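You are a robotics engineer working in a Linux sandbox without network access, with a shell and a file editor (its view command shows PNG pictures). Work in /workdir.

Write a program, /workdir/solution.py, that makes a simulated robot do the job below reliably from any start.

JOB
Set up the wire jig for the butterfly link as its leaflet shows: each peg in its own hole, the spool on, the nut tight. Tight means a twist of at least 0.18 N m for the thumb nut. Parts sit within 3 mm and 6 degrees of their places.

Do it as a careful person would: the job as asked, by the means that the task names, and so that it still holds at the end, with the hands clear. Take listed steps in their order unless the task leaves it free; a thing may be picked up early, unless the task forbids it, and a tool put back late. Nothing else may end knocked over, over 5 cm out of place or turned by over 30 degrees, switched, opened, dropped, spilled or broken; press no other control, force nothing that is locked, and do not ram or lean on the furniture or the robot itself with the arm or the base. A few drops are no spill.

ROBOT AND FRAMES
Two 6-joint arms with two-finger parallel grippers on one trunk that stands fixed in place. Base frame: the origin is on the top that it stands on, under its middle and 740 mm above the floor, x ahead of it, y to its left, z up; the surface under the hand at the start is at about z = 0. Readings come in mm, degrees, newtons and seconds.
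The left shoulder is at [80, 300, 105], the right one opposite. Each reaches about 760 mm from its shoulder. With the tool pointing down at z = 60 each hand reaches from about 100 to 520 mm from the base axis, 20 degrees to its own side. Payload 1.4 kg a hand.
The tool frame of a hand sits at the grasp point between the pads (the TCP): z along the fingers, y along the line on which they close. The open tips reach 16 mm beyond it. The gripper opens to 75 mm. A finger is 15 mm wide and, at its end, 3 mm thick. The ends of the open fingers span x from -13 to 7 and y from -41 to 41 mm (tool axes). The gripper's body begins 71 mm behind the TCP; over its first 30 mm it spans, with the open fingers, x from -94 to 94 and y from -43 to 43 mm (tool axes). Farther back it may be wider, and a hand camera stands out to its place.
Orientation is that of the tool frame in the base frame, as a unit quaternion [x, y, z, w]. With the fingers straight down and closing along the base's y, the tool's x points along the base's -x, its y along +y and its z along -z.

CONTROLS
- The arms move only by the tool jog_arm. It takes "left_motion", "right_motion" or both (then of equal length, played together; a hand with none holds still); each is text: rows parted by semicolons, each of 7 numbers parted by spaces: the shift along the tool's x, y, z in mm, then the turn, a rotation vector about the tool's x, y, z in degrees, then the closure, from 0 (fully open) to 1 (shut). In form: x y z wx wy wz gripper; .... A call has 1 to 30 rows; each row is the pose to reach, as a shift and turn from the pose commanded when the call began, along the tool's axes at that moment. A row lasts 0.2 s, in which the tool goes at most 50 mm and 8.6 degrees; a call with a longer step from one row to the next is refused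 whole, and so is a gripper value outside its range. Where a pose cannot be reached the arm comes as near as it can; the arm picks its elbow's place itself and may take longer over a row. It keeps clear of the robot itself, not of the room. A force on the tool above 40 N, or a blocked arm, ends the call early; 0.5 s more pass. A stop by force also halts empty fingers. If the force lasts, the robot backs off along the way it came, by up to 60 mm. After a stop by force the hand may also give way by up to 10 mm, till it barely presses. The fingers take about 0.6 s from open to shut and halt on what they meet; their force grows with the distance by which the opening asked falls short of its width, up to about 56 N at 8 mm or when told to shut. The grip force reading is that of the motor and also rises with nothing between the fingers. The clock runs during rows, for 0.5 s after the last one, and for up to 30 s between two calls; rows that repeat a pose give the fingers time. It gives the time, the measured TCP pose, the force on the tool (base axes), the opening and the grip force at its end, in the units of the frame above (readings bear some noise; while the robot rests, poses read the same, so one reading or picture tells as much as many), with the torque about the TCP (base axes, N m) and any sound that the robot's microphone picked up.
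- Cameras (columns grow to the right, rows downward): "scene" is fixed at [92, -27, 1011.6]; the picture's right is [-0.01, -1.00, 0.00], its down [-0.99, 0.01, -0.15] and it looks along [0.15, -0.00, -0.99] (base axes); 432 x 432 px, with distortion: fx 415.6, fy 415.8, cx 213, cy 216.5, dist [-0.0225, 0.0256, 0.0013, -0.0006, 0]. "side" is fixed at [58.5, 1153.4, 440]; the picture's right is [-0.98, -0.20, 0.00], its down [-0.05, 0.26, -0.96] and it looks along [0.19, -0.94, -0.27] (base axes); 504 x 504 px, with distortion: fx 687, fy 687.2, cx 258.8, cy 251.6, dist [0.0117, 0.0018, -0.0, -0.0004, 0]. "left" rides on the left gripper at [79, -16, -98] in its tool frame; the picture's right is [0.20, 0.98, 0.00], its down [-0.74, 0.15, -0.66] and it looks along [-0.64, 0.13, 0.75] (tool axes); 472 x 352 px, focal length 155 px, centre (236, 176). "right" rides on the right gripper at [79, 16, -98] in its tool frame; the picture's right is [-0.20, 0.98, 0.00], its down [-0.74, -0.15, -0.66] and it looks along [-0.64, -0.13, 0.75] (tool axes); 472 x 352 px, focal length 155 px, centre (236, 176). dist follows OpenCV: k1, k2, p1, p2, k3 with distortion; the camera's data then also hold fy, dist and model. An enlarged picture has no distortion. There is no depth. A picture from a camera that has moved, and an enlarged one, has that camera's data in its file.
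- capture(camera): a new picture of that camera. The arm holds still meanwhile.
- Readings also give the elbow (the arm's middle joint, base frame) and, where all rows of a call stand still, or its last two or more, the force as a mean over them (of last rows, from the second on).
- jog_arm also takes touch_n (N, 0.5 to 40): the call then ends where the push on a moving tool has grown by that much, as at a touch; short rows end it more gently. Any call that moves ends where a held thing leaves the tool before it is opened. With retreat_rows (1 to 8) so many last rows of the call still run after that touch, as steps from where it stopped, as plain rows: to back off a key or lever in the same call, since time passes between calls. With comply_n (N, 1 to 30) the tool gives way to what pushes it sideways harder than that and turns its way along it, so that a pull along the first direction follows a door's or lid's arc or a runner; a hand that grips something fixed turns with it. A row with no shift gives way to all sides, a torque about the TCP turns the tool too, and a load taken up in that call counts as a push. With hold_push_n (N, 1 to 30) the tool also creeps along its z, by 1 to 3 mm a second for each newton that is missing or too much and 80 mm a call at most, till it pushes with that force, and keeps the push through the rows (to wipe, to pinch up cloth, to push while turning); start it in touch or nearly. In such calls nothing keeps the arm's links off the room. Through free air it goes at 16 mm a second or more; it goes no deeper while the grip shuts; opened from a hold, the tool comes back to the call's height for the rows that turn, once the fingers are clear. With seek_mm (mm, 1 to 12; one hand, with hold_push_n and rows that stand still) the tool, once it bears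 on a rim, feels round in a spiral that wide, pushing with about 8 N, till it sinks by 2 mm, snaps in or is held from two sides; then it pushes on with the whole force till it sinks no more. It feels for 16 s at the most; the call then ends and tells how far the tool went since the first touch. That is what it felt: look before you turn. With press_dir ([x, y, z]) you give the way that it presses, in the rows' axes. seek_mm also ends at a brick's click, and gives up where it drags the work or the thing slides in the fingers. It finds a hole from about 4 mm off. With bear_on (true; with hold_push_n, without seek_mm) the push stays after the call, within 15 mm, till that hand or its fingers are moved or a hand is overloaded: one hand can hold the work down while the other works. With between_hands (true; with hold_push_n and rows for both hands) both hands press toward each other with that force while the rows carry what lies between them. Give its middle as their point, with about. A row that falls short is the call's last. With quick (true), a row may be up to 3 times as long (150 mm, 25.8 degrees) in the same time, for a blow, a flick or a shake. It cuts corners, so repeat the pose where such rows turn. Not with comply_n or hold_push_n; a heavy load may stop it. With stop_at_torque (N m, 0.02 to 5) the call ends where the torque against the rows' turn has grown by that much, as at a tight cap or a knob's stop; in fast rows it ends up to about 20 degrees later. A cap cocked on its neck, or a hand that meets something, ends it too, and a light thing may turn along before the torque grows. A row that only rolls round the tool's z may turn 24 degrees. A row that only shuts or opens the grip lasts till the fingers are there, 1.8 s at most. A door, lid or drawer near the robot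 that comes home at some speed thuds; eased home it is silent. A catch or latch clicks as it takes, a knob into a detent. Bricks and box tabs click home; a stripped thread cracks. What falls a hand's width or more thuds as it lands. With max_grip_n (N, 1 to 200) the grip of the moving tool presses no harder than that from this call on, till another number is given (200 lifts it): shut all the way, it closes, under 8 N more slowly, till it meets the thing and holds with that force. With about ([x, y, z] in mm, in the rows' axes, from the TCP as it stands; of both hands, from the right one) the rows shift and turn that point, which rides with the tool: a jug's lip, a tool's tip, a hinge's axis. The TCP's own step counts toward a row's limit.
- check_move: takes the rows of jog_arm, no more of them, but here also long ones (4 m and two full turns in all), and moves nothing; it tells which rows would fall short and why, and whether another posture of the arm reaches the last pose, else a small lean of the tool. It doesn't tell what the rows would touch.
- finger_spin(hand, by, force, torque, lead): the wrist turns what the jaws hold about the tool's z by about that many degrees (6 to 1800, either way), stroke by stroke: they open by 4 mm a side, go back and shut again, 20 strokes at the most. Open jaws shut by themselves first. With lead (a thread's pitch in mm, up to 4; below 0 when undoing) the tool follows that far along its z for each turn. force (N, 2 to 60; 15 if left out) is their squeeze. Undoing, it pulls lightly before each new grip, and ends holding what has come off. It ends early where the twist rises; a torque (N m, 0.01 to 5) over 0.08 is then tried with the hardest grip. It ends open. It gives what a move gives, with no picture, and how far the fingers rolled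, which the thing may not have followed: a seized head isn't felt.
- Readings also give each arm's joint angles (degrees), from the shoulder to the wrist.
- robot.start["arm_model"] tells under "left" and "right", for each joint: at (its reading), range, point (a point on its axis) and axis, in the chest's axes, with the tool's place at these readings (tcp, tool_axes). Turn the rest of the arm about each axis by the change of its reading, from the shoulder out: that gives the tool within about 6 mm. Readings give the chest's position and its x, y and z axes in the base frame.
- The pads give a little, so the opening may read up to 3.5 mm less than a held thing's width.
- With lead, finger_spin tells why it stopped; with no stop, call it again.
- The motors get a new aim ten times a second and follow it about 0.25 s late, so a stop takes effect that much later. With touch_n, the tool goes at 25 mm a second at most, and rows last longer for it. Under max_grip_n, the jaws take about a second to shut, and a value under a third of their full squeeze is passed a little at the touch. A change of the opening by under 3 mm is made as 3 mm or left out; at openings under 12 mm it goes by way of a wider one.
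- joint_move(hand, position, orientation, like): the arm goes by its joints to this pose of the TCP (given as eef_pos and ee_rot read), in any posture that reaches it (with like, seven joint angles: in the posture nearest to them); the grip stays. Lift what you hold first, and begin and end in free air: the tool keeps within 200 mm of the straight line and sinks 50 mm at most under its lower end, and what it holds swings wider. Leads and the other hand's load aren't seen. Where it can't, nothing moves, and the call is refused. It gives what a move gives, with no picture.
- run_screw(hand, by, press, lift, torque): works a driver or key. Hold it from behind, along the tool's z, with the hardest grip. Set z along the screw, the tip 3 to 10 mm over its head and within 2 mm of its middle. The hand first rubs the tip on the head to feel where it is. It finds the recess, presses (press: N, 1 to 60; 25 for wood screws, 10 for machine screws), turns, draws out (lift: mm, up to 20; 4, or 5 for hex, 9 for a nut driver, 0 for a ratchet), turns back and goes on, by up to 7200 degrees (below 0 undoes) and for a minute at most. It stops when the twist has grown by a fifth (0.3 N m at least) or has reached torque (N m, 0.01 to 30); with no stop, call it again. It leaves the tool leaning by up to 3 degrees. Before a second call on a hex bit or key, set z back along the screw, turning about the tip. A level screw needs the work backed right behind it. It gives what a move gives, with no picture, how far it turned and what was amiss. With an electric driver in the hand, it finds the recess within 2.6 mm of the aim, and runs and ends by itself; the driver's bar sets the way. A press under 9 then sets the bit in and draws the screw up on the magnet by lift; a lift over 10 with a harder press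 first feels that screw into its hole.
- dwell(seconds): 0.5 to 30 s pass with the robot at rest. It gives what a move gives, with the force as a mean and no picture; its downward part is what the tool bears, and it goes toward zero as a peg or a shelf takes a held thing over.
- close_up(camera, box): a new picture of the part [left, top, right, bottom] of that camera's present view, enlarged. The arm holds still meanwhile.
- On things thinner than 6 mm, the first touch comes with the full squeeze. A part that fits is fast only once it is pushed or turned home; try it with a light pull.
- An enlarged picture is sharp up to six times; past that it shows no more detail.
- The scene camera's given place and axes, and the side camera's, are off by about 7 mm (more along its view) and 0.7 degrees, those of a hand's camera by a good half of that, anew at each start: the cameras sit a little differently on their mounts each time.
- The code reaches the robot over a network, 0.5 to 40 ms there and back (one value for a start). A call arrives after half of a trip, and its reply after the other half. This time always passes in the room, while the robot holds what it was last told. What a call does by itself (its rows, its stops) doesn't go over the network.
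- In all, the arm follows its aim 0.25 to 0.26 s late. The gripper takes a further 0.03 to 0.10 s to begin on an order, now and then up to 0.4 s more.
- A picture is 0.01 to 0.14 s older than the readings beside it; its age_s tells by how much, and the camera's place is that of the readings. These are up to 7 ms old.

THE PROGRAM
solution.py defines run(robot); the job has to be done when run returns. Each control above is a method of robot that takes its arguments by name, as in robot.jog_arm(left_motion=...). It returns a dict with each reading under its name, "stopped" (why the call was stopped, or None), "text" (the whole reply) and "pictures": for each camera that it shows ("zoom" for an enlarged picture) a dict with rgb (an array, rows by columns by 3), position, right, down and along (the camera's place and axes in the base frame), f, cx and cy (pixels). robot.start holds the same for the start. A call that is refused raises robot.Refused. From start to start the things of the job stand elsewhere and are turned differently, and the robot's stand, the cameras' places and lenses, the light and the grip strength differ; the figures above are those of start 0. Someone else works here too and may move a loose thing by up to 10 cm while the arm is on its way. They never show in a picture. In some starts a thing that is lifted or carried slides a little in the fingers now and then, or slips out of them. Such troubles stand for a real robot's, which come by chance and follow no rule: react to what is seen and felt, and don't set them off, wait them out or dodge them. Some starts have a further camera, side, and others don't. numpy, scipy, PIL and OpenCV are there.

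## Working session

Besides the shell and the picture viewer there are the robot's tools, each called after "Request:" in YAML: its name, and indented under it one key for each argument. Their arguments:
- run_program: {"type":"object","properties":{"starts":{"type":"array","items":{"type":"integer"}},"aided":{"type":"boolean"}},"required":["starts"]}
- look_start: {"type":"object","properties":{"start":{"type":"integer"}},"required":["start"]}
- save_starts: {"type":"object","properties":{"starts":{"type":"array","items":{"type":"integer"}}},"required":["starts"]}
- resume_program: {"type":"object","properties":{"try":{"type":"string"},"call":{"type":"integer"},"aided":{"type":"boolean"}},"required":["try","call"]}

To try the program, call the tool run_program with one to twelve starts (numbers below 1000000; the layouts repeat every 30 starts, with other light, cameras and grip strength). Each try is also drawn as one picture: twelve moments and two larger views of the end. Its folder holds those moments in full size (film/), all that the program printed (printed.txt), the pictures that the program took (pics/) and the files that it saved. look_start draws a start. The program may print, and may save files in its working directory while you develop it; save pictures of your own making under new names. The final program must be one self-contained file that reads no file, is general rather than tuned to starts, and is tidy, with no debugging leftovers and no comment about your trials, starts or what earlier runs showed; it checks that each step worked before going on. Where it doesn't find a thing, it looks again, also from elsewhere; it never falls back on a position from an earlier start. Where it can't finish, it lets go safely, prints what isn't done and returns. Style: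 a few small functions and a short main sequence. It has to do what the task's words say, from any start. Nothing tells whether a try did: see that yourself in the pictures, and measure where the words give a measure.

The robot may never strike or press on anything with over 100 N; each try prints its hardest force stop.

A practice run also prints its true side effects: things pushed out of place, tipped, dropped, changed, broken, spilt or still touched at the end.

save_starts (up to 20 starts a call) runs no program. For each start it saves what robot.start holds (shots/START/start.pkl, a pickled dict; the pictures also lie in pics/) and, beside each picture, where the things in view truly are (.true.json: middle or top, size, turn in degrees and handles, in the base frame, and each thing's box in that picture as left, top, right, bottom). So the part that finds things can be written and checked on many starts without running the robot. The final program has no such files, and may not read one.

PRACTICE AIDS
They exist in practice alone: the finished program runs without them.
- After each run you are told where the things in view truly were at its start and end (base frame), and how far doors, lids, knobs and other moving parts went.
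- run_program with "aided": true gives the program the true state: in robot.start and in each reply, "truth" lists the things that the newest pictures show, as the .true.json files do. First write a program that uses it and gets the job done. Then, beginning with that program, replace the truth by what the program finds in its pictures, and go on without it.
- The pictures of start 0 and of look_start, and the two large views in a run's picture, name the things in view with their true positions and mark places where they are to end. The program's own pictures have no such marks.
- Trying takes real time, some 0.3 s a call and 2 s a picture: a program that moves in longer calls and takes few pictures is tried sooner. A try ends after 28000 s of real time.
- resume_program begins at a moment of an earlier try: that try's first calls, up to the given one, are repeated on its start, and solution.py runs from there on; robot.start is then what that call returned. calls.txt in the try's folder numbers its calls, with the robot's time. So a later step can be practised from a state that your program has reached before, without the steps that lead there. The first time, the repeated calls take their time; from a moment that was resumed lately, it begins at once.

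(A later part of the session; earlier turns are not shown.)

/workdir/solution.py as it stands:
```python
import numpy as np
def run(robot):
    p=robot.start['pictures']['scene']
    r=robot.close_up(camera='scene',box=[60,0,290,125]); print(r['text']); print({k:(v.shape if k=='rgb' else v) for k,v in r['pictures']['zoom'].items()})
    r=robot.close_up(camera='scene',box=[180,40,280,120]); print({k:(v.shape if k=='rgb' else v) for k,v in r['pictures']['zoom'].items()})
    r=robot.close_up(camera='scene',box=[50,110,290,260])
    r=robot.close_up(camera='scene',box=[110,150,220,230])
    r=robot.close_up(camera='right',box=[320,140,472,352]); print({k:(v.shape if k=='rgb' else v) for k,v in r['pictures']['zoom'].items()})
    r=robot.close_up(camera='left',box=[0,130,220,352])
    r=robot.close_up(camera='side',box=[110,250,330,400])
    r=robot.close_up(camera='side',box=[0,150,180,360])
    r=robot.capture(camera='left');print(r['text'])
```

View /workdir/my/a.png

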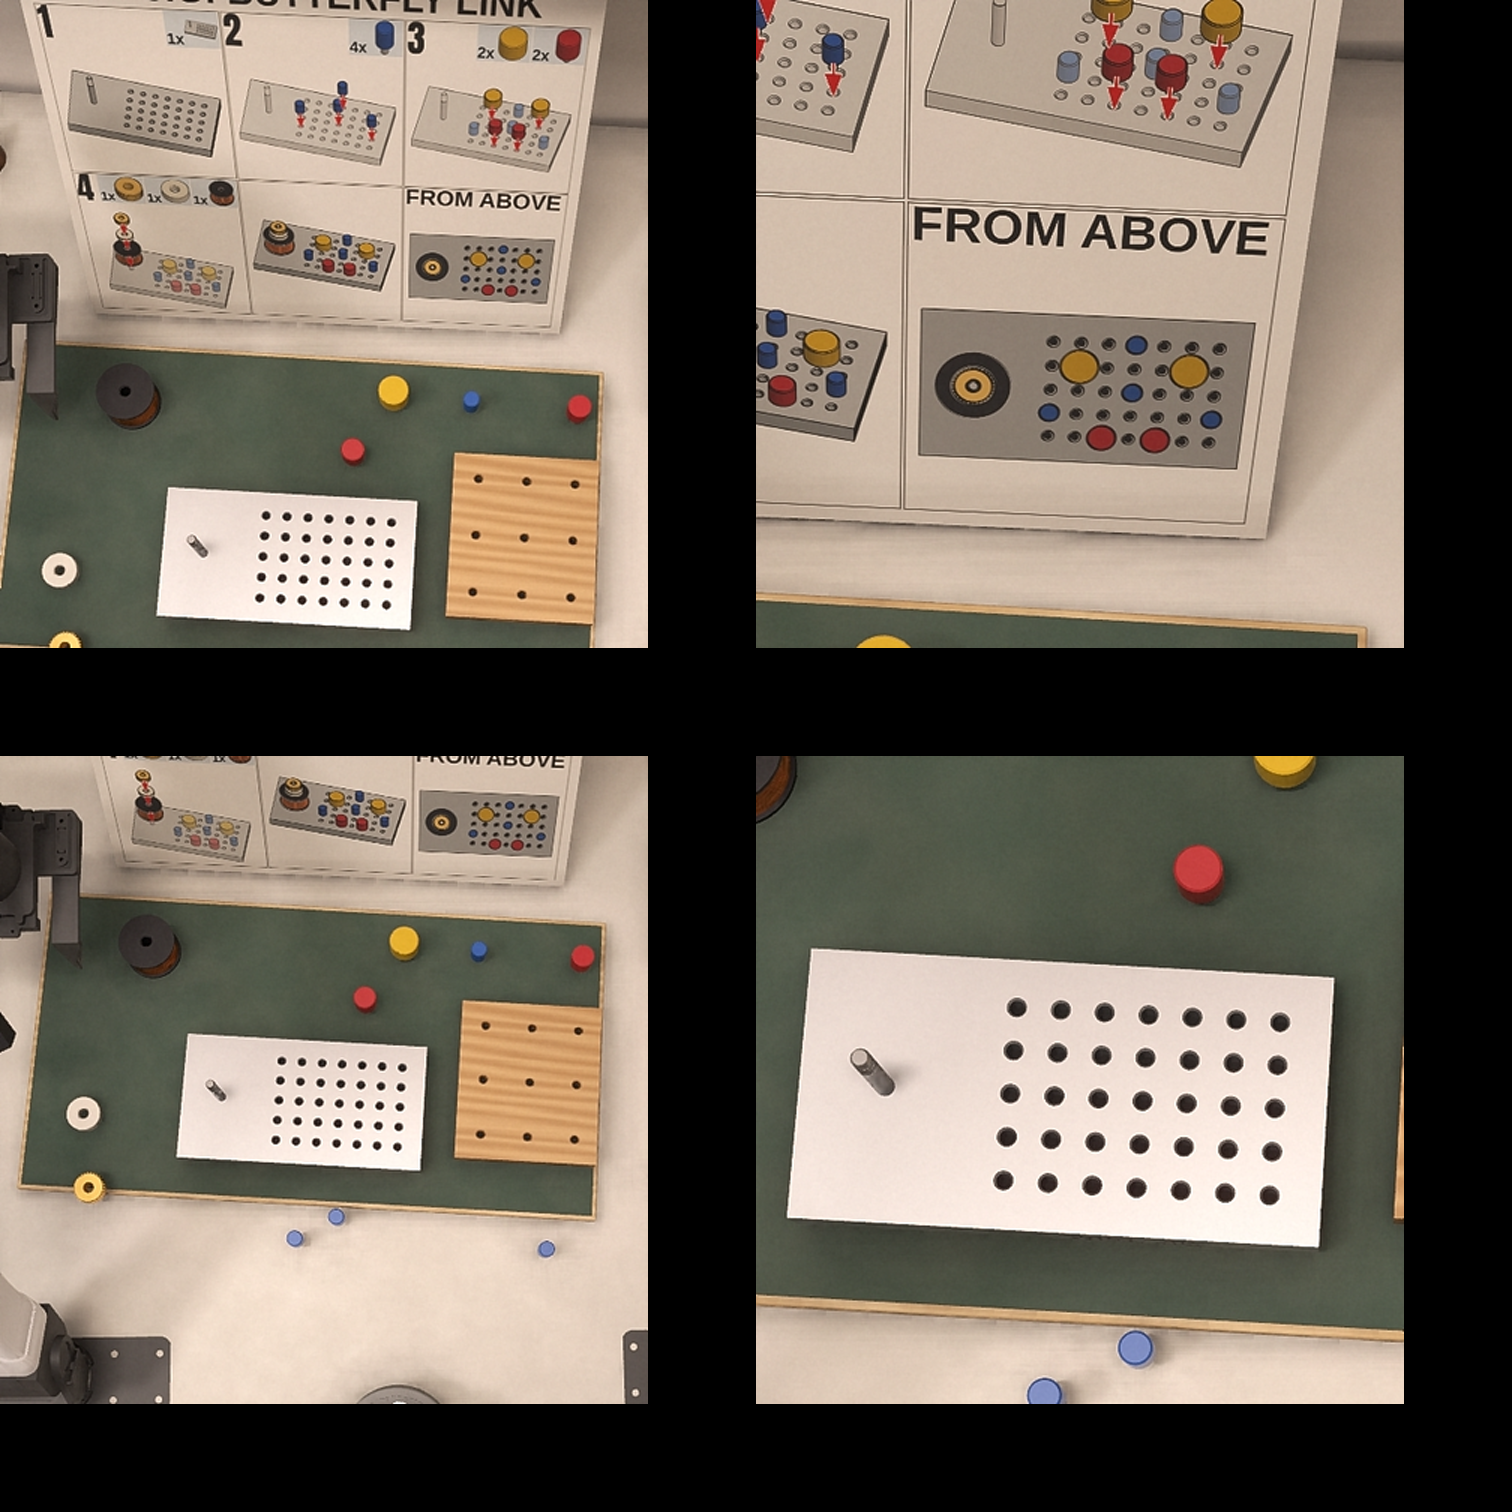

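View /workdir/my/b.png

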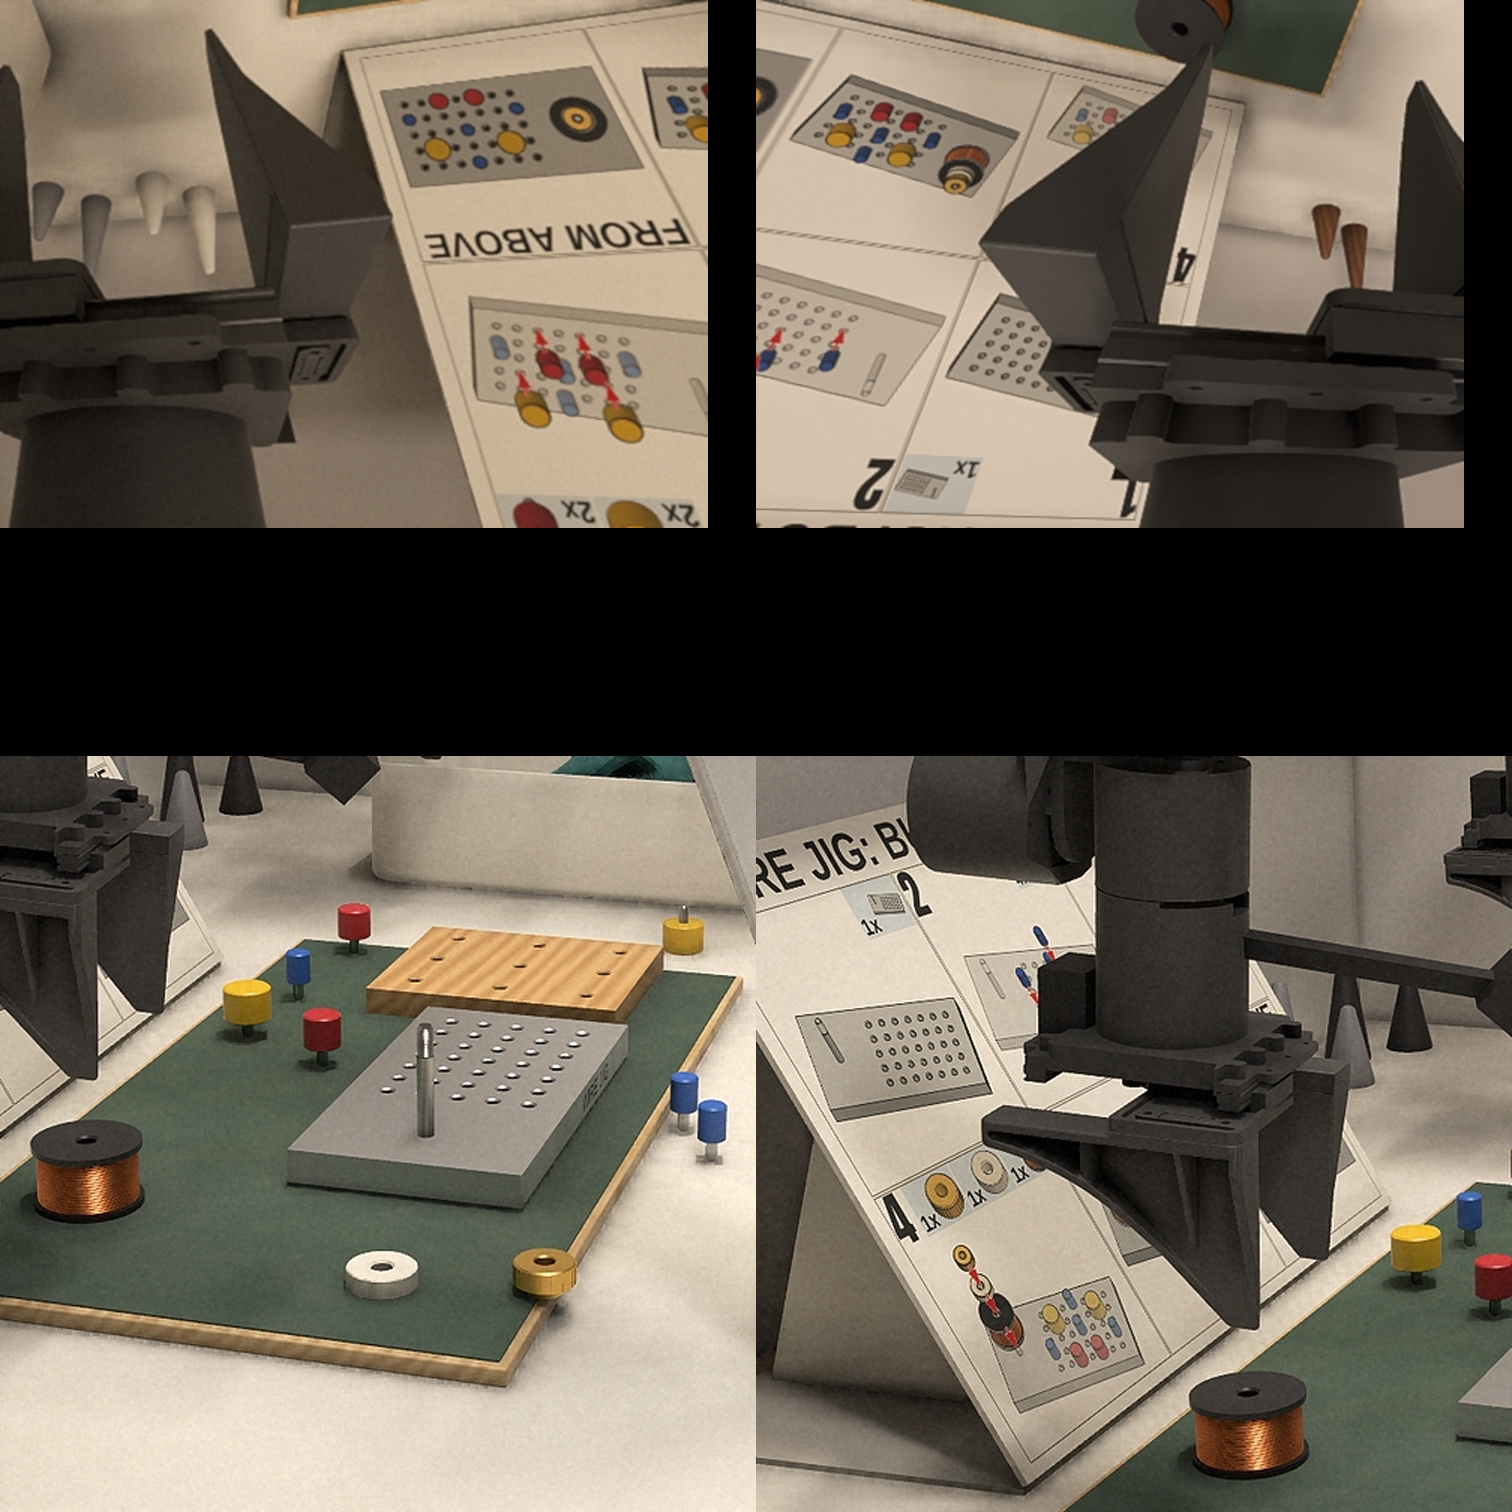

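View /workdir/my/mont0.png

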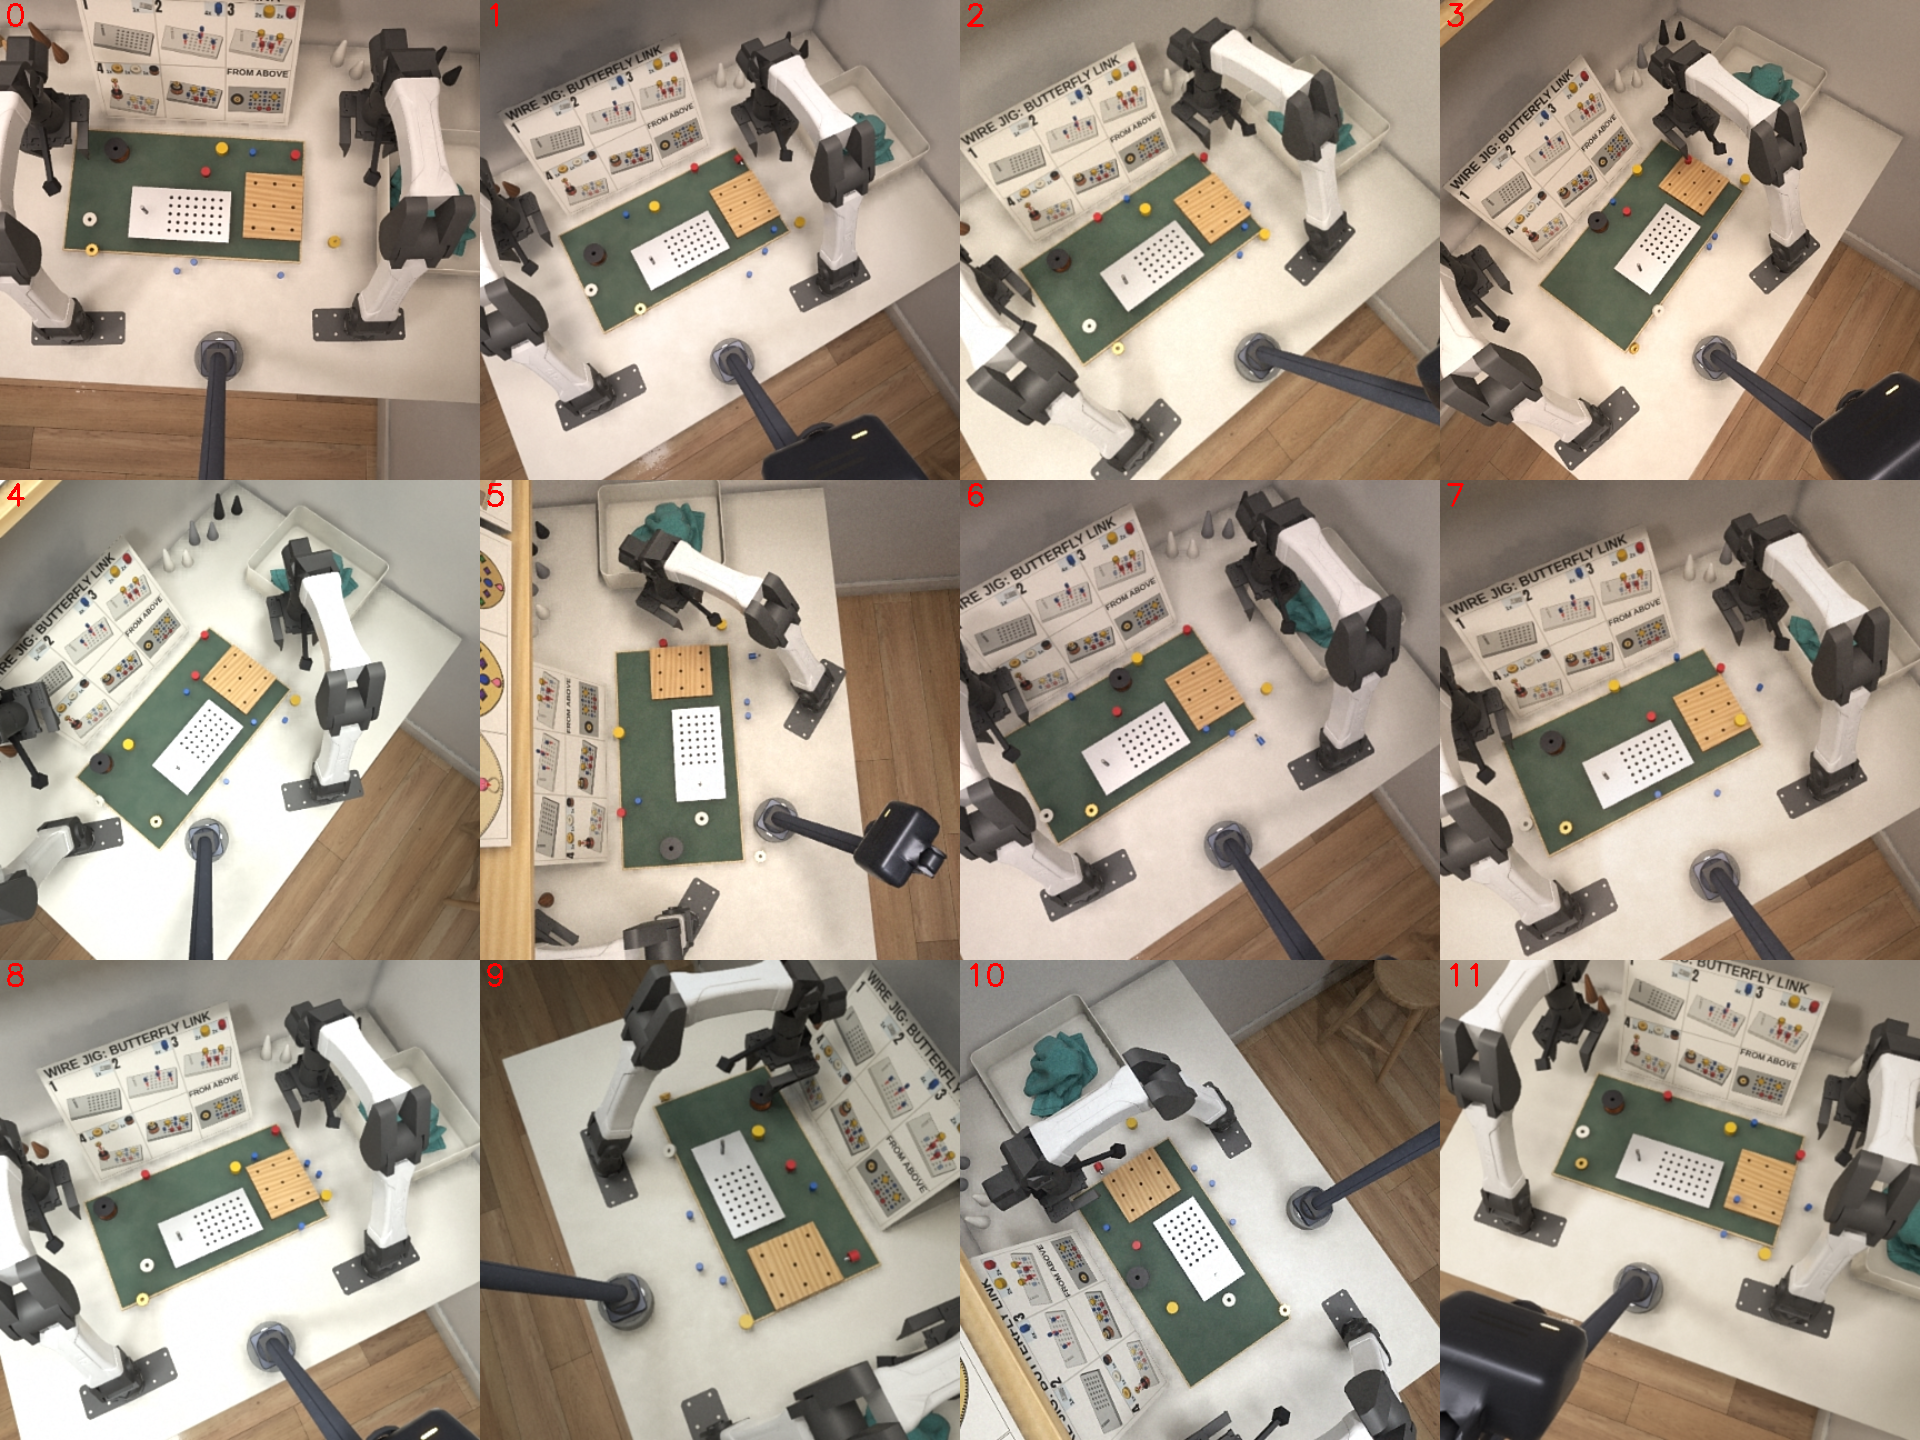

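```bash
cd /workdir && cat > my/tab.py <<'E'
import json,glob,pickle,sys
for s in range(int(sys.argv[1]),int(sys.argv[2])):
    th={}
    for f in glob.glob(f'shots/{s}/pics/*.true.json'):
        for t in json.load(open(f))['things']:
            th[(t['name'],tuple(t.get('centre',[])))]=t
    d=pickle.load(open(f'shots/{s}/start.pkl','rb'))
    print('==',s,d['left_eef_pos'],d['right_eef_pos'],list(d['pictures']))
    out=[]
    for k in sorted(th):
        t=th[k]
        if 'cone' in t['name'] or 'shirt' in t['name']: continue
        n=t['name'].replace('small ','').replace('medium ','').replace('large ','').replace(' peg','').replace('copper wire ','')
        c=[int(x) for x in t['centre']]
        ex=''
        if t.get('tilt',0): ex=f" TILT{t['tilt']} yaw{t['yaw']:.0f}"
        if n in('wire jig','white basket') or 'board' in n or 'leaf' in n: ex+=f" yaw{t['yaw']:.0f} {t['size']}"
        out.append(f"{n}{c}{ex}")
    print('; '.join(out))
E
python3 my/tab.py 0 20
```

```text
== 0 [399.8, 296.1, 129.9] [399.4, -297.1, 130.6] ['scene', 'right', 'left', 'side']
brake collar[293, 279, 15]; spool[446, 221, 25]; yellow[238, -253, 15] TILT180 yaw32; yellow[445, -10, 25]; red[392, 26, 25]; red[429, -171, 25]; blue[166, -132, 15]; blue[178, 88, 15]; blue[197, 52, 15]; blue[436, -78, 25]; thumb nut[226, 271, 17]; white basket[317, -473, 43] yaw-4 [300.0, 240.0, 85.0]; wire jig[300, 82, 46] yaw-94 [215.0, 112.0, 72.0]
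== 1 [399.8, 296.4, 124.4] [399.4, -296.6, 130.6] ['scene', 'right', 'left', 'side']
brake collar[294, 231, 15]; spool[369, 190, 25]; green project board[341, -7, 13] yaw-86 [520.0, 280.0, 25.0]; yellow[226, -303, 15]; yellow[419, 9, 25]; red[448, -246, 20] TILT90 yaw99; red[476, -127, 25]; blue[162, -128, 15]; blue[197, -189, 15]; blue[235, -233, 25]; blue[431, 82, 25]; thumb nut[200, 141, 17]; white basket[380, -551, 43] yaw4 [300.0, 240.0, 85.0]
== 2 [400.0, 296.3, 115.8] [399.5, -296.6, 130.6] ['scene', 'right', 'left', 'side']
brake collar[311, 207, 15]; spool[473, 158, 25]; green project board[361, -1, 13] yaw-98 [520.0, 280.0, 25.0]; yellow[178, -225, 15]; yellow[423, -70, 25]; red[428, -277, 15]; red[489, 24, 25]; blue[185, -146, 15]; blue[222, -202, 25]; blue[257, -255, 15]; blue[476, -58, 25]; thumb nut[231, 196, 7]; white basket[294, -542, 43] yaw-8 [300.0, 240.0, 85.0]
== 3 [399.6, 296.1, 130.3] [399.0, -296.4, 130.7] ['scene', 'right', 'left', 'side']
brake collar[170, 28, 13] TILT41 yaw-82; spool[444, 2, 25]; green project board[341, -67, 13] yaw-76 [520.0, 280.0, 25.0]; yellow[287, -372, 15]; yellow[493, -167, 25]; red[416, -72, 25]; red[426, -290, 29]; blue[209, -172, 15]; blue[220, -202, 15]; blue[354, -378, 15]; blue[462, -62, 25]; thumb nut[141, 129, 11] TILT59 yaw-59; wire jig[291, -72, 46] yaw-76 [215.0, 112.0, 72.0]
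== 4 [309.2, 296.0, 181.0] [399.7, -296.7, 130.5] ['scene', 'right', 'left', 'side']
brake collar[140, 244, 13] TILT44 yaw153; spool[228, 221, 25]; yellow[260, 148, 25]; yellow[293, -282, 15]; red[404, -44, 25]; red[509, -86, 25]; blue[126, -71, 15]; blue[248, -244, 15]; blue[256, -166, 25]; blue[366, -14, 25]; thumb nut[65, 112, 17]; white basket[621, -408, 43] yaw40 [300.0, 240.0, 85.0]; wire jig leaflet[485, 171, 133] yaw-50 [420.0, 193.0, 265.0]
== 5 [239.4, 461.4, 129.2] [399.4, -296.8, 130.7] ['scene', 'right', 'left', 'side']
brake collar[147, 82, 15]; spool[170, 174, 25]; yellow[345, -342, 15]; yellow[414, 11, 25]; red[310, 164, 25]; red[443, -230, 15]; blue[176, -178, 15]; blue[195, -206, 15]; blue[239, -318, 7] TILT90 yaw-52; blue[291, 122, 25]; thumb nut[-10, 87, 7] TILT180 yaw14
== 6 [399.2, 296.5, 129.5] [399.7, -297.5, 131.6] ['scene', 'right', 'left', 'side']
brake collar[230, 322, 15]; spool[437, 50, 25]; yellow[267, -243, 15]; yellow[465, -6, 25]; red[369, 89, 25]; red[479, -142, 25]; blue[172, -174, 7] TILT90 yaw101; blue[208, -120, 25]; blue[243, -72, 25]; blue[449, 167, 25]; thumb nut[195, 229, 17]; white basket[388, -459, 43] yaw6 [300.0, 240.0, 85.0]; wire jig[277, 85, 46] yaw-84 [215.0, 112.0, 72.0]; wire jig leaflet[589, 83, 133] yaw-83 [420.0, 193.0, 265.0]
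== 7 [399.7, 296.6, 121.7] [399.1, -296.6, 130.7] ['scene', 'right', 'left', 'side']
brake collar[265, 311, 5]; spool[401, 194, 25]; yellow[264, -201, 29]; yellow[465, 18, 25]; red[359, -27, 25]; red[402, -226, 15]; blue[144, -83, 15]; blue[195, 33, 25]; blue[318, -285, 15]; blue[468, -143, 25]; thumb nut[218, 235, 17]; white basket[348, -508, 43] yaw2 [300.0, 240.0, 85.0]; wire jig[277, 43, 46] yaw-88 [215.0, 112.0, 72.0]
== 8 [399.5, 296.3, 133.8] [399.5, -297.2, 130.7] ['scene', 'right', 'left', 'side']
brake collar[272, 176, 15]; spool[437, 217, 25]; green project board[343, 4, 13] yaw-90 [520.0, 280.0, 25.0]; yellow[250, -269, 15]; yellow[402, -102, 25]; red[453, -235, 25]; red[476, 101, 25]; blue[205, -178, 25]; blue[306, -280, 15]; blue[344, -268, 15]; blue[410, -157, 25]; thumb nut[204, 211, 17]; white basket[348, -541, 43] yaw0 [300.0, 240.0, 85.0]
== 9 [399.3, 296.1, 117.3] [399.3, -296.4, 130.7] ['scene', 'right', 'left', 'side']
brake collar[190, 270, 11] TILT32 yaw92; spool[420, 306, 25]; green project board[338, 134, 13] yaw-89 [520.0, 280.0, 25.0]; yellow[190, -121, 15]; yellow[376, 228, 25]; red[404, 130, 25]; red[429, -88, 20] TILT90 yaw-92; blue[151, 8, 15]; blue[174, 115, 15]; blue[182, -33, 15]; blue[425, 69, 25]; thumb nut[230, 401, 11] TILT47 yaw39; white basket[351, -411, 43] yaw1 [300.0, 240.0, 85.0]; wire jig[288, 141, 46] yaw-89 [215.0, 112.0, 72.0]; wire jig leaflet[605, 149, 133] yaw-88 [420.0, 193.0, 265.0]
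== 10 [397.5, 296.1, 131.9] [399.4, -297.3, 130.7] ['scene', 'right', 'left', 'side']
brake collar[272, 81, 15]; spool[424, -70, 25]; green project board[321, -61, 13] yaw-88 [520.0, 280.0, 25.0]; yellow[253, -397, 15]; yellow[391, 28, 25]; red[376, -342, 10] TILT90 yaw-1; red[389, -134, 25]; blue[164, -169, 15]; blue[170, -66, 15]; blue[181, -223, 15]; blue[428, -206, 25]; thumb nut[176, 167, 17]; wire jig[271, -55, 46] yaw-88 [215.0, 112.0, 72.0]
== 11 [399.3, 296.1, 121.8] [399.3, -297.0, 130.1] ['scene', 'right', 'left', 'side']
brake collar[294, 242, 15]; spool[384, 201, 25]; yellow[150, -227, 15]; yellow[402, -78, 25]; red[389, -245, 25]; red[436, 84, 25]; blue[164, -133, 15]; blue[243, -138, 29]; blue[280, -291, 15]; blue[433, -125, 25]; thumb nut[219, 214, 17]; white basket[314, -532, 43] yaw-1 [300.0, 240.0, 85.0]
== 12 [399.5, 296.4, 117.0] [399.1, -297.2, 130.3] ['scene', 'right', 'left', 'side']
brake collar[170, 60, 9] TILT21 yaw158; spool[298, 210, 25]; yellow[274, -274, 25]; yellow[417, -79, 25]; red[469, 57, 25]; red[504, -193, 25]; blue[200, -55, 15]; blue[204, -150, 15]; blue[349, -276, 15]; blue[401, 28, 25]; thumb nut[140, 197, 9] TILT24 yaw-136; white basket[477, -520, 43] yaw14 [300.0, 240.0, 85.0]; wire jig leaflet[588, 109, 133] yaw-77 [420.0, 193.0, 265.0]
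== 13 [399.4, 296.4, 127.5] [400.0, -296.6, 130.6] ['scene', 'right', 'left', 'side']
brake collar[335, 323, 9] TILT21 yaw177; spool[348, 218, 25]; yellow[282, -257, 15]; yellow[472, 181, 25]; red[381, -14, 25] TILT180 yaw76; red[394, -227, 10] TILT90 yaw-8; blue[234, -63, 25]; blue[275, -76, 18] TILT66 yaw-32; blue[320, -246, 15]; blue[401, 87, 25]; thumb nut[195, 211, 17]; white basket[417, -492, 43] yaw6 [300.0, 240.0, 85.0]; wire jig[300, 51, 46] yaw-84 [215.0, 112.0, 72.0]; wire jig leaflet[619, 79, 133] yaw-84 [420.0, 193.0, 265.0]
== 14 [399.1, 296.4, 130.1] [399.8, -296.4, 130.7] ['scene', 'right', 'left', 'side']
brake collar[311, 282, 15]; spool[441, 278, 25]; yellow[199, -173, 15]; yellow[444, -15, 25]; red[430, -187, 15]; red[444, -89, 25]; blue[151, 15, 15]; blue[179, 64, 15]; blue[194, -121, 25]; blue[429, -132, 25]; thumb nut[196, 354, 11] TILT56 yaw87; white basket[302, -456, 43] yaw-3 [300.0, 240.0, 85.0]; wire jig[278, 99, 46] yaw-93 [215.0, 112.0, 72.0]
== 15 [399.2, 296.3, 131.8] [399.2, -296.3, 130.6] ['scene', 'right', 'left', 'side']
brake collar[461, 349, 15]; spool[540, 281, 25]; green project board[383, 113, 13] yaw-100 [520.0, 280.0, 25.0]; yellow[202, -141, 15]; yellow[458, 168, 25]; red[425, -130, 25]; red[457, 248, 25]; blue[179, -59, 15]; blue[231, -83, 25]; blue[240, -45, 25]; blue[469, -55, 25]; thumb nut[320, 328, 17]; white basket[295, -425, 43] yaw-10 [300.0, 240.0, 85.0]; wire jig[335, 129, 46] yaw-100 [215.0, 112.0, 72.0]
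== 16 [399.5, 296.1, 110.7] [399.2, -296.8, 130.7] ['scene', 'right', 'left', 'side']
brake collar[138, 84, 15]; spool[332, 128, 25]; yellow[308, -335, 15]; yellow[441, 3, 25]; red[452, -112, 25]; red[459, -226, 25]; blue[156, -90, 15]; blue[231, -254, 17] TILT91 yaw-75; blue[331, -311, 7] TILT90 yaw-166; blue[452, -169, 25]; thumb nut[129, 231, 12] TILT53 yaw9; white basket[432, -532, 43] yaw13 [300.0, 240.0, 85.0]
== 17 [399.8, 296.4, 116.0] [399.8, -296.8, 130.6] ['scene', 'right', 'left', 'side']
brake collar[374, 280, 15]; spool[438, -90, 25]; green project board[318, 14, 13] yaw-79 [520.0, 280.0, 25.0]; yellow[247, -283, 15]; yellow[378, -5, 25]; red[329, -139, 29]; red[459, -229, 15]; blue[193, -64, 25]; blue[211, -136, 25]; blue[280, -112, 18] TILT66 yaw-114; blue[423, 49, 25]; thumb nut[177, 183, 17]; white basket[431, -519, 43] yaw11 [300.0, 240.0, 85.0]; wire jig leaflet[581, 70, 133] yaw-79 [420.0, 193.0, 265.0]
== 18 [399.5, 296.2, 130.7] [399.6, -296.6, 130.8] ['scene', 'right', 'left', 'side']
brake collar[214, 237, 15]; spool[367, 217, 25]; yellow[239, -287, 15]; yellow[400, 72, 25]; red[422, -69, 25]; red[462, -203, 25]; blue[169, 24, 25]; blue[186, -151, 15]; blue[242, -214, 25]; blue[446, 12, 25]; thumb nut[137, 207, 17]; white basket[456, -507, 43] yaw15 [300.0, 240.0, 85.0]; wire jig leaflet[562, 85, 133] yaw-74 [420.0, 193.0, 265.0]
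== 19 [399.7, 296.3, 130.2] [399.3, -297.1, 130.6] ['scene', 'right', 'left', 'side']
brake collar[299, 141, 15]; spool[446, 1, 25]; green project board[360, -22, 13] yaw-103 [520.0, 280.0, 25.0]; yellow[150, -219, 15]; yellow[479, -84, 25]; red[337, -259, 29]; red[425, -124, 25]; blue[155, -169, 15]; blue[198, -16, 15]; blue[222, 53, 15]; blue[407, -245, 25]; thumb nut[340, 267, 7]; wire jig leaflet[623, -81, 133] yaw-103 [420.0, 193.0, 265.0]
```

View /workdir/my/mont1.png

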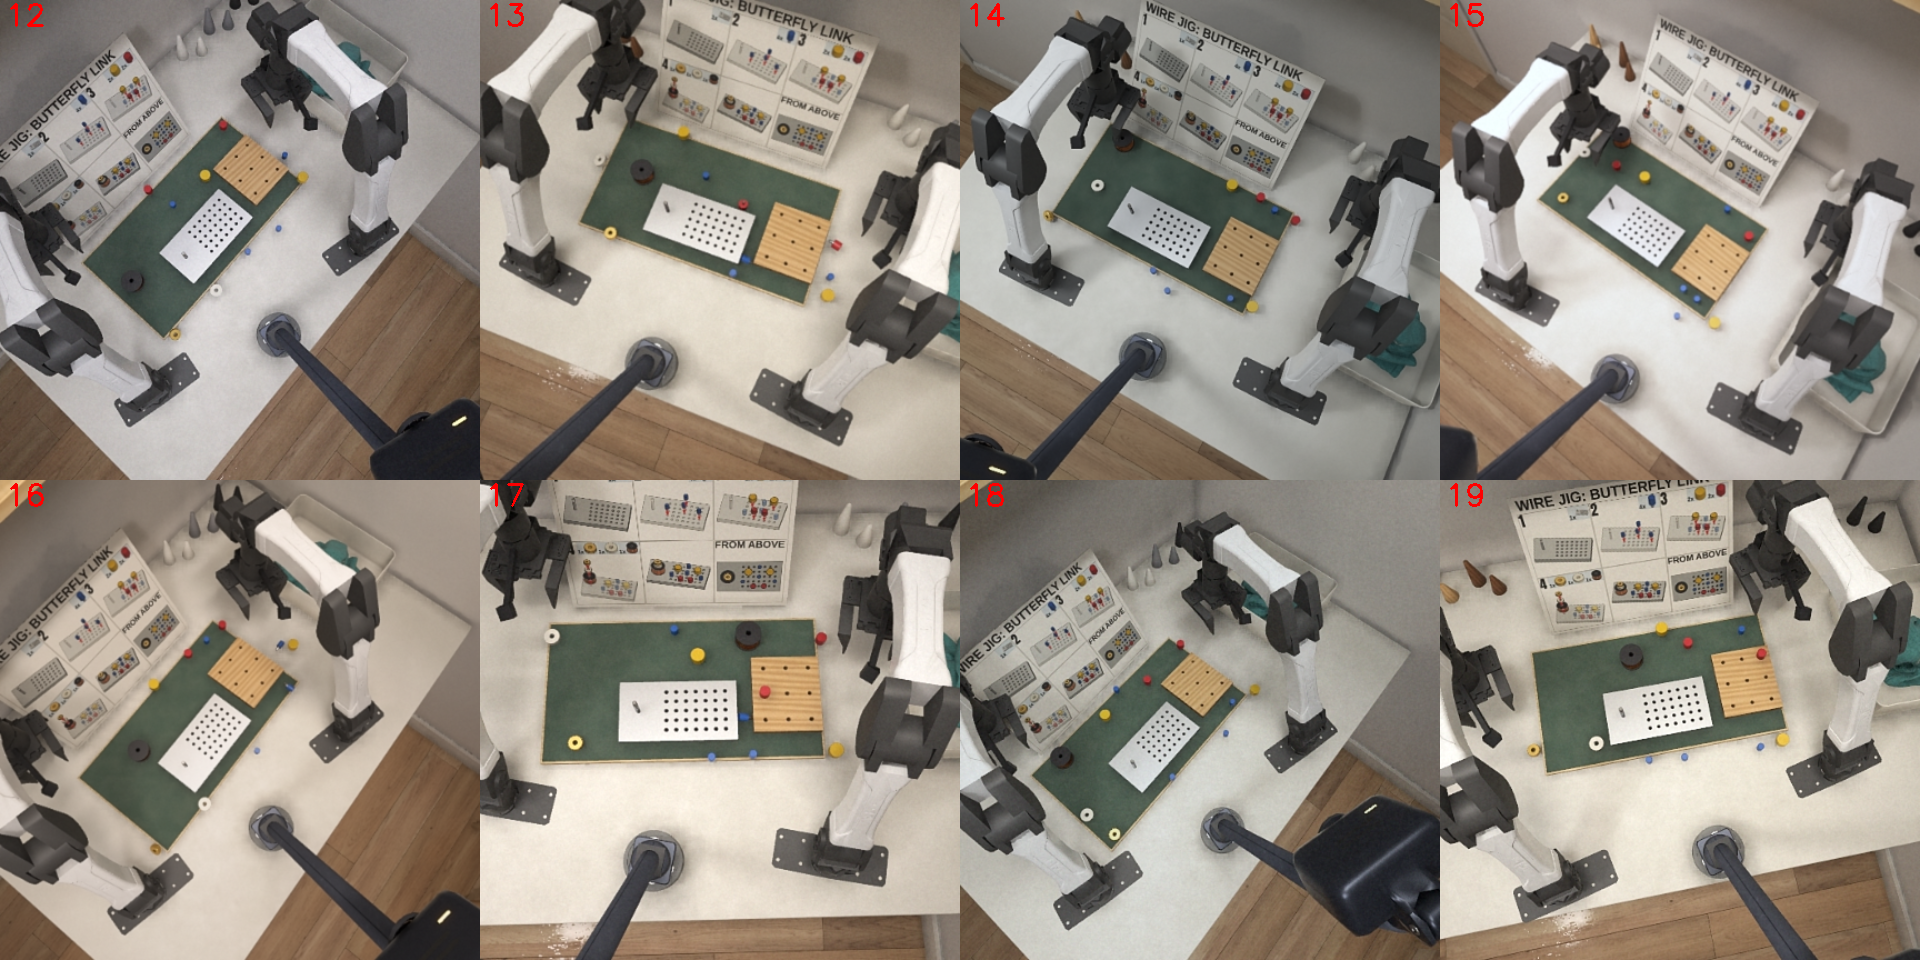

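```bash
cd /workdir && cat > my/base.py <<'E'
import pickle, time
import numpy as np, cv2
from scipy.spatial.transform import Rotation as Rot
np.set_printoptions(precision=2, suppress=True, linewidth=200)
LOG=[]
def T_of(R,p):
    T=np.eye(4);T[:3,:3]=R;T[:3,3]=p;return T
def read_pose(r,h): return T_of(Rot.from_quat(r[h+'_ee_rot']).as_matrix(),r[h+'_eef_pos'])
def down(p,yaw=0,pitch=0,roll=0):
    R=Rot.from_euler('z',yaw,degrees=True).as_matrix()@np.diag([-1.,1,-1])@Rot.from_euler('yx',[pitch,roll],degrees=True).as_matrix()
    return T_of(R,p)
class Dev:
    def __init__(s,robot):
        s.robot=robot;s.r=robot.start;s.grip={'left':0,'right':0}
    def call(s,name,**k):
        r=getattr(s.robot,name)(**k)
        if 'left_eef_pos' in r: s.r=r
        LOG.append((name,k,r));return r
    def pose(s,h): return read_pose(s.r,h)
    def rel(s,h,D,step=30,ang=6,hold=1,**k):
        d=D[:3,3];w=Rot.from_matrix(D[:3,:3]).as_rotvec(degrees=True)
        n=int(min(30-hold,max(1,np.ceil(np.linalg.norm(d)/step),np.ceil(np.linalg.norm(w)/ang))))
        rows=[np.r_[d*min(1,i/n),w*min(1,i/n),s.grip[h]] for i in range(1,n+1+hold)]
        return s.call('jog_arm',**{h+'_motion':'; '.join(' '.join(f'{v:.3f}' for v in r) for r in rows)},**k)
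    def go(s,h,T,**k): return s.rel(h,np.linalg.inv(s.pose(h))@T,**k)
    def setgrip(s,h,g,**k):
        s.grip[h]=g;return s.rel(h,np.eye(4),hold=2,**k)
    def zoom(s,cam,box,tag=None):
        r=s.call('close_up',camera=cam,box=[int(round(b)) for b in box]);p=r['pictures']['zoom'];p['tag']=tag;p['state']={k:v for k,v in s.r.items() if k not in('pictures','text')};return p
    def cap(s,cam,tag=None):
        r=s.call('capture',camera=cam);p=r['pictures'][cam];p['tag']=tag;p['state']={k:v for k,v in s.r.items() if k not in('pictures','text')};return p
    def save(s): pickle.dump((s.robot.start,LOG),open('log.pkl','wb'))
def proj(p,X):
    d=np.asarray(X,float)-p['position'];z=d@p['along']
    return np.stack([p['cx']+p['f']*(d@p['right'])/z,p['cy']+p['f']*(d@p['down'])/z],-1)
E
cat > my/e1.py <<'E'
def run(robot):
    d=Dev(robot);h='left'
    side=robot.start['pictures']['side']
    t=time.time()
    def look():
        c=proj(side,d.pose(h)[:3,3]+[0,0,70]);d.zoom('side',[c[0]-100,c[1]-100,c[0]+100,c[1]+100])
    r=d.go(h,down([330,290,140]));print(r['text'],list(r),list(r['pictures']),time.time()-t)
    for yaw,g in((11,0),(11,1),(-79,1),(-79,0)):
        r=d.go(h,down([330,290,140],yaw));d.setgrip(h,g);print(d.r['left_eef_pos'],d.r['left_ee_rot'],d.r['left_opening'],d.r['left_gripper_force'],time.time()-t)
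        look()
    d.go(h,down([250,200,120],-50))
    for g in (0,.5,.75,1):
        d.setgrip(h,g);print(d.r['left_opening']);d.cap(h);d.zoom(h,[170,130,300,227])
    print(time.time()-t)
    d.save()
E
cat my/base.py my/e1.py > solution.py
```

```text
(no output)
```

Request:
run_program:
  starts: [0]
  aided: true

```text
start 0: the program ran to its end; ended at 21 s after 26 calls; force stops 0; side effects: none; picture: runs/004_start0/film.png
truly, at the start (base frame, mm): small blue peg middle [166.0, -132.0, 15.0], turned -131.0 degrees; small blue peg middle [197.0, 52.0, 15.0], turned 40.0 degrees; small blue peg middle [436.0, -78.0, 25.0], turned -22.0 degrees; small blue peg middle [178.0, 88.0, 15.0], turned 149.0 degrees; medium red peg middle [392.0, 26.0, 25.0], turned 8.0 degrees; medium red peg middle [429.0, -171.0, 25.0], turned 71.0 degrees; large yellow peg middle [238.0, -253.0, 15.0], turned 32.0 degrees; large yellow peg middle [445.0, -10.0, 25.0], turned 154.0 degrees; copper wire spool middle [446.0, 221.0, 25.0], turned 96.0 degrees; brake collar middle [293.0, 279.0, 15.0], turned -116.0 degrees; thumb nut middle [226.0, 271.0, 17.0], turned -6.0 degrees; teal t-shirt middle [308.0, -470.0, 36.0], its own corners (two of the hem, then the upper outer ends) [[307.0, -549.0, 5.0], [304.0, -476.0, 5.0], [410.0, -427.0, 5.0], [228.0, -519.0, 5.0]], the middle of its top edge [337.0, -387.0, 9.0], 20% lying open; white basket middle [317.0, -473.0, 43.0], turned -4.0 degrees; wire jig middle [300.0, 82.0, 46.0], turned -94.0 degrees; short white ring cone middle [638.0, -325.0, 28.0], turned -94.0 degrees; tall white ring cone middle [671.0, -282.0, 40.0], turned -94.0 degrees
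truly, at the end (base frame, mm): small blue peg middle [166.0, -132.0, 15.0], turned -131.0 degrees; small blue peg middle [197.0, 52.0, 15.0], turned 40.0 degrees; small blue peg middle [436.0, -78.0, 25.0], turned -22.0 degrees; small blue peg middle [178.0, 88.0, 15.0], turned 149.0 degrees; medium red peg middle [392.0, 26.0, 25.0], turned 8.0 degrees; medium red peg middle [429.0, -171.0, 25.0], turned 71.0 degrees; large yellow peg middle [238.0, -253.0, 15.0], turned 32.0 degrees; large yellow peg middle [445.0, -10.0, 25.0], turned 154.0 degrees; copper wire spool middle [446.0, 221.0, 25.0], turned 96.0 degrees; brake collar middle [293.0, 279.0, 15.0], turned -116.0 degrees; thumb nut middle [226.0, 271.0, 17.0], turned -6.0 degrees; wire jig middle [300.0, 82.0, 46.0], turned -94.0 degrees; teal t-shirt middle [308.0, -470.0, 36.0], its own corners (two of the hem, then the upper outer ends) [[307.0, -549.0, 5.0], [304.0, -476.0, 5.0], [410.0, -427.0, 5.0], [228.0, -519.0, 5.0]], the middle of its top edge [337.0, -387.0, 9.0], 20% lying open; green project board middle [349.0, 71.0, 13.0], turned -94.0 degrees; white basket middle [317.0, -473.0, 43.0], turned -4.0 degrees; short white ring cone middle [638.0, -325.0, 28.0], turned -94.0 degrees
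time: 1.3
left_eef_pos: [328.0, 289.5, 137.9]
left_ee_rot: [0.004, 1.0, -0.003, -0.004]
left_ft_force: [1.1, -0.3, 0.9]
left_moment: [-0.03, 0.0, -0.06]
left_opening: 75.0
left_gripper_force: 0.1
left_joint angles: [1.7, 9.2, 0.0, 91.8, 79.5, 89.6, 1.3]
left_elbow: [122.0, 298.0, 366.0]
right_eef_pos: [399.4, -297.1, 130.6]
right_ee_rot: [0.004, 1.0, 0.004, 0.003]
right_ft_force: [-0.1, 0.0, 0.6]
right_moment: [0.02, 0.0, -0.02]
right_opening: 75.0
right_gripper_force: 0.0
right_joint angles: [0.2, 24.8, 0.0, 72.9, 81.9, 89.5, 0.7]
right_elbow: [190.9, -300.1, 345.0]
left joints allow a turn about the tool's z of: [120.0, -120.0]
chest position: [0.1, 0.2, 105.0]
chest axes: [[1.0, 0.0, 0.0], [0.0, 1.0, 0.0], [0.0, 0.0, 1.0]] ['stopped', 'text', 'time', 'left_eef_pos', 'left_ee_rot', 'left_ft_force', 'left_moment', 'left_opening', 'left_gripper_force', 'left_joint angles', 'left_elbow', 'right_eef_pos', 'right_ee_rot', 'right_ft_force', 'right_moment', 'right_opening', 'right_gripper_force', 'right_joint angles', 'right_elbow', "left joints allow a turn about the tool's z of", 'chest position', 'chest axes', 'truth', 'pictures'] [] 1.8939878940582275
[332.8, 289.1, 141.1] [-0.096, 0.995, -0.001, 0.004] 75.0 0.0 4.401511192321777
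[329.9, 290.1, 139.4] [-0.097, 0.995, 0.001, -0.001] 0.0 43.2 8.173871755599976
[328.6, 291.0, 141.5] [0.629, 0.778, 0.0, 0.0] 0.0 43.6 15.693772315979004
[328.6, 290.4, 139.1] [0.637, 0.77, -0.001, -0.002] 75.0 0.0 19.445013761520386
75.0
37.0
19.0
0.0
31.173755884170532
```

```bash
cd /workdir && cat > my/sheet.py <<'E'
import cv2,sys,numpy as np
def sheet(ims,cols,out,scale=1.0):
    ims=[cv2.resize(i,None,fx=scale,fy=scale,interpolation=cv2.INTER_CUBIC if scale>1 else cv2.INTER_AREA) for i in ims]
    H=max(i.shape[0] for i in ims);W=max(i.shape[1] for i in ims)
    ims=[cv2.copyMakeBorder(i,0,H-i.shape[0],0,W-i.shape[1],0) for i in ims]
    while len(ims)%cols: ims.append(ims[0]*0)
    cv2.imwrite(out,np.vstack([np.hstack(ims[i:i+cols]) for i in range(0,len(ims),cols)]))
if __name__=='__main__':
    ims=[]
    for f in sys.argv[4:]:
        i=cv2.imread(f);cv2.putText(i,f.split('/')[-1][:-4],(3,14),0,.45,(255,0,255),1);ims.append(i)
    sheet(ims,int(sys.argv[2]),sys.argv[1],float(sys.argv[3]))
E
ls runs/004_start0 runs/004_start0/pics | tr '\n' ' '; cd runs/004_start0/pics; python3 /workdir/my/sheet.py /workdir/my/a.png 2 1.2 $(ls *zoom.png | head -4); python3 /workdir/my/sheet.py /workdir/my/b.png 4 1 $(ls *left.png | tail -4) $(ls *zoom.png | tail -4)
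```

```text
runs/004_start0: calls.txt film film.png log.pkl pics printed.txt solution.py  runs/004_start0/pics: 000_left.json 000_left.png 000_right.json 000_right.png 000_scene.json 000_scene.png 000_side.json 000_side.png 004_zoom.json 004_zoom.png 008_zoom.json 008_zoom.png 012_zoom.json 012_zoom.png 015_zoom.json 015_zoom.png 019_left.json 019_left.png 020_zoom.json 020_zoom.png 022_left.json 022_left.png 023_zoom.json 023_zoom.png 025_left.json 025_left.png 026_zoom.json 026_zoom.png 028_left.json 028_left.png 029_zoom.json 029_zoom.png 
```

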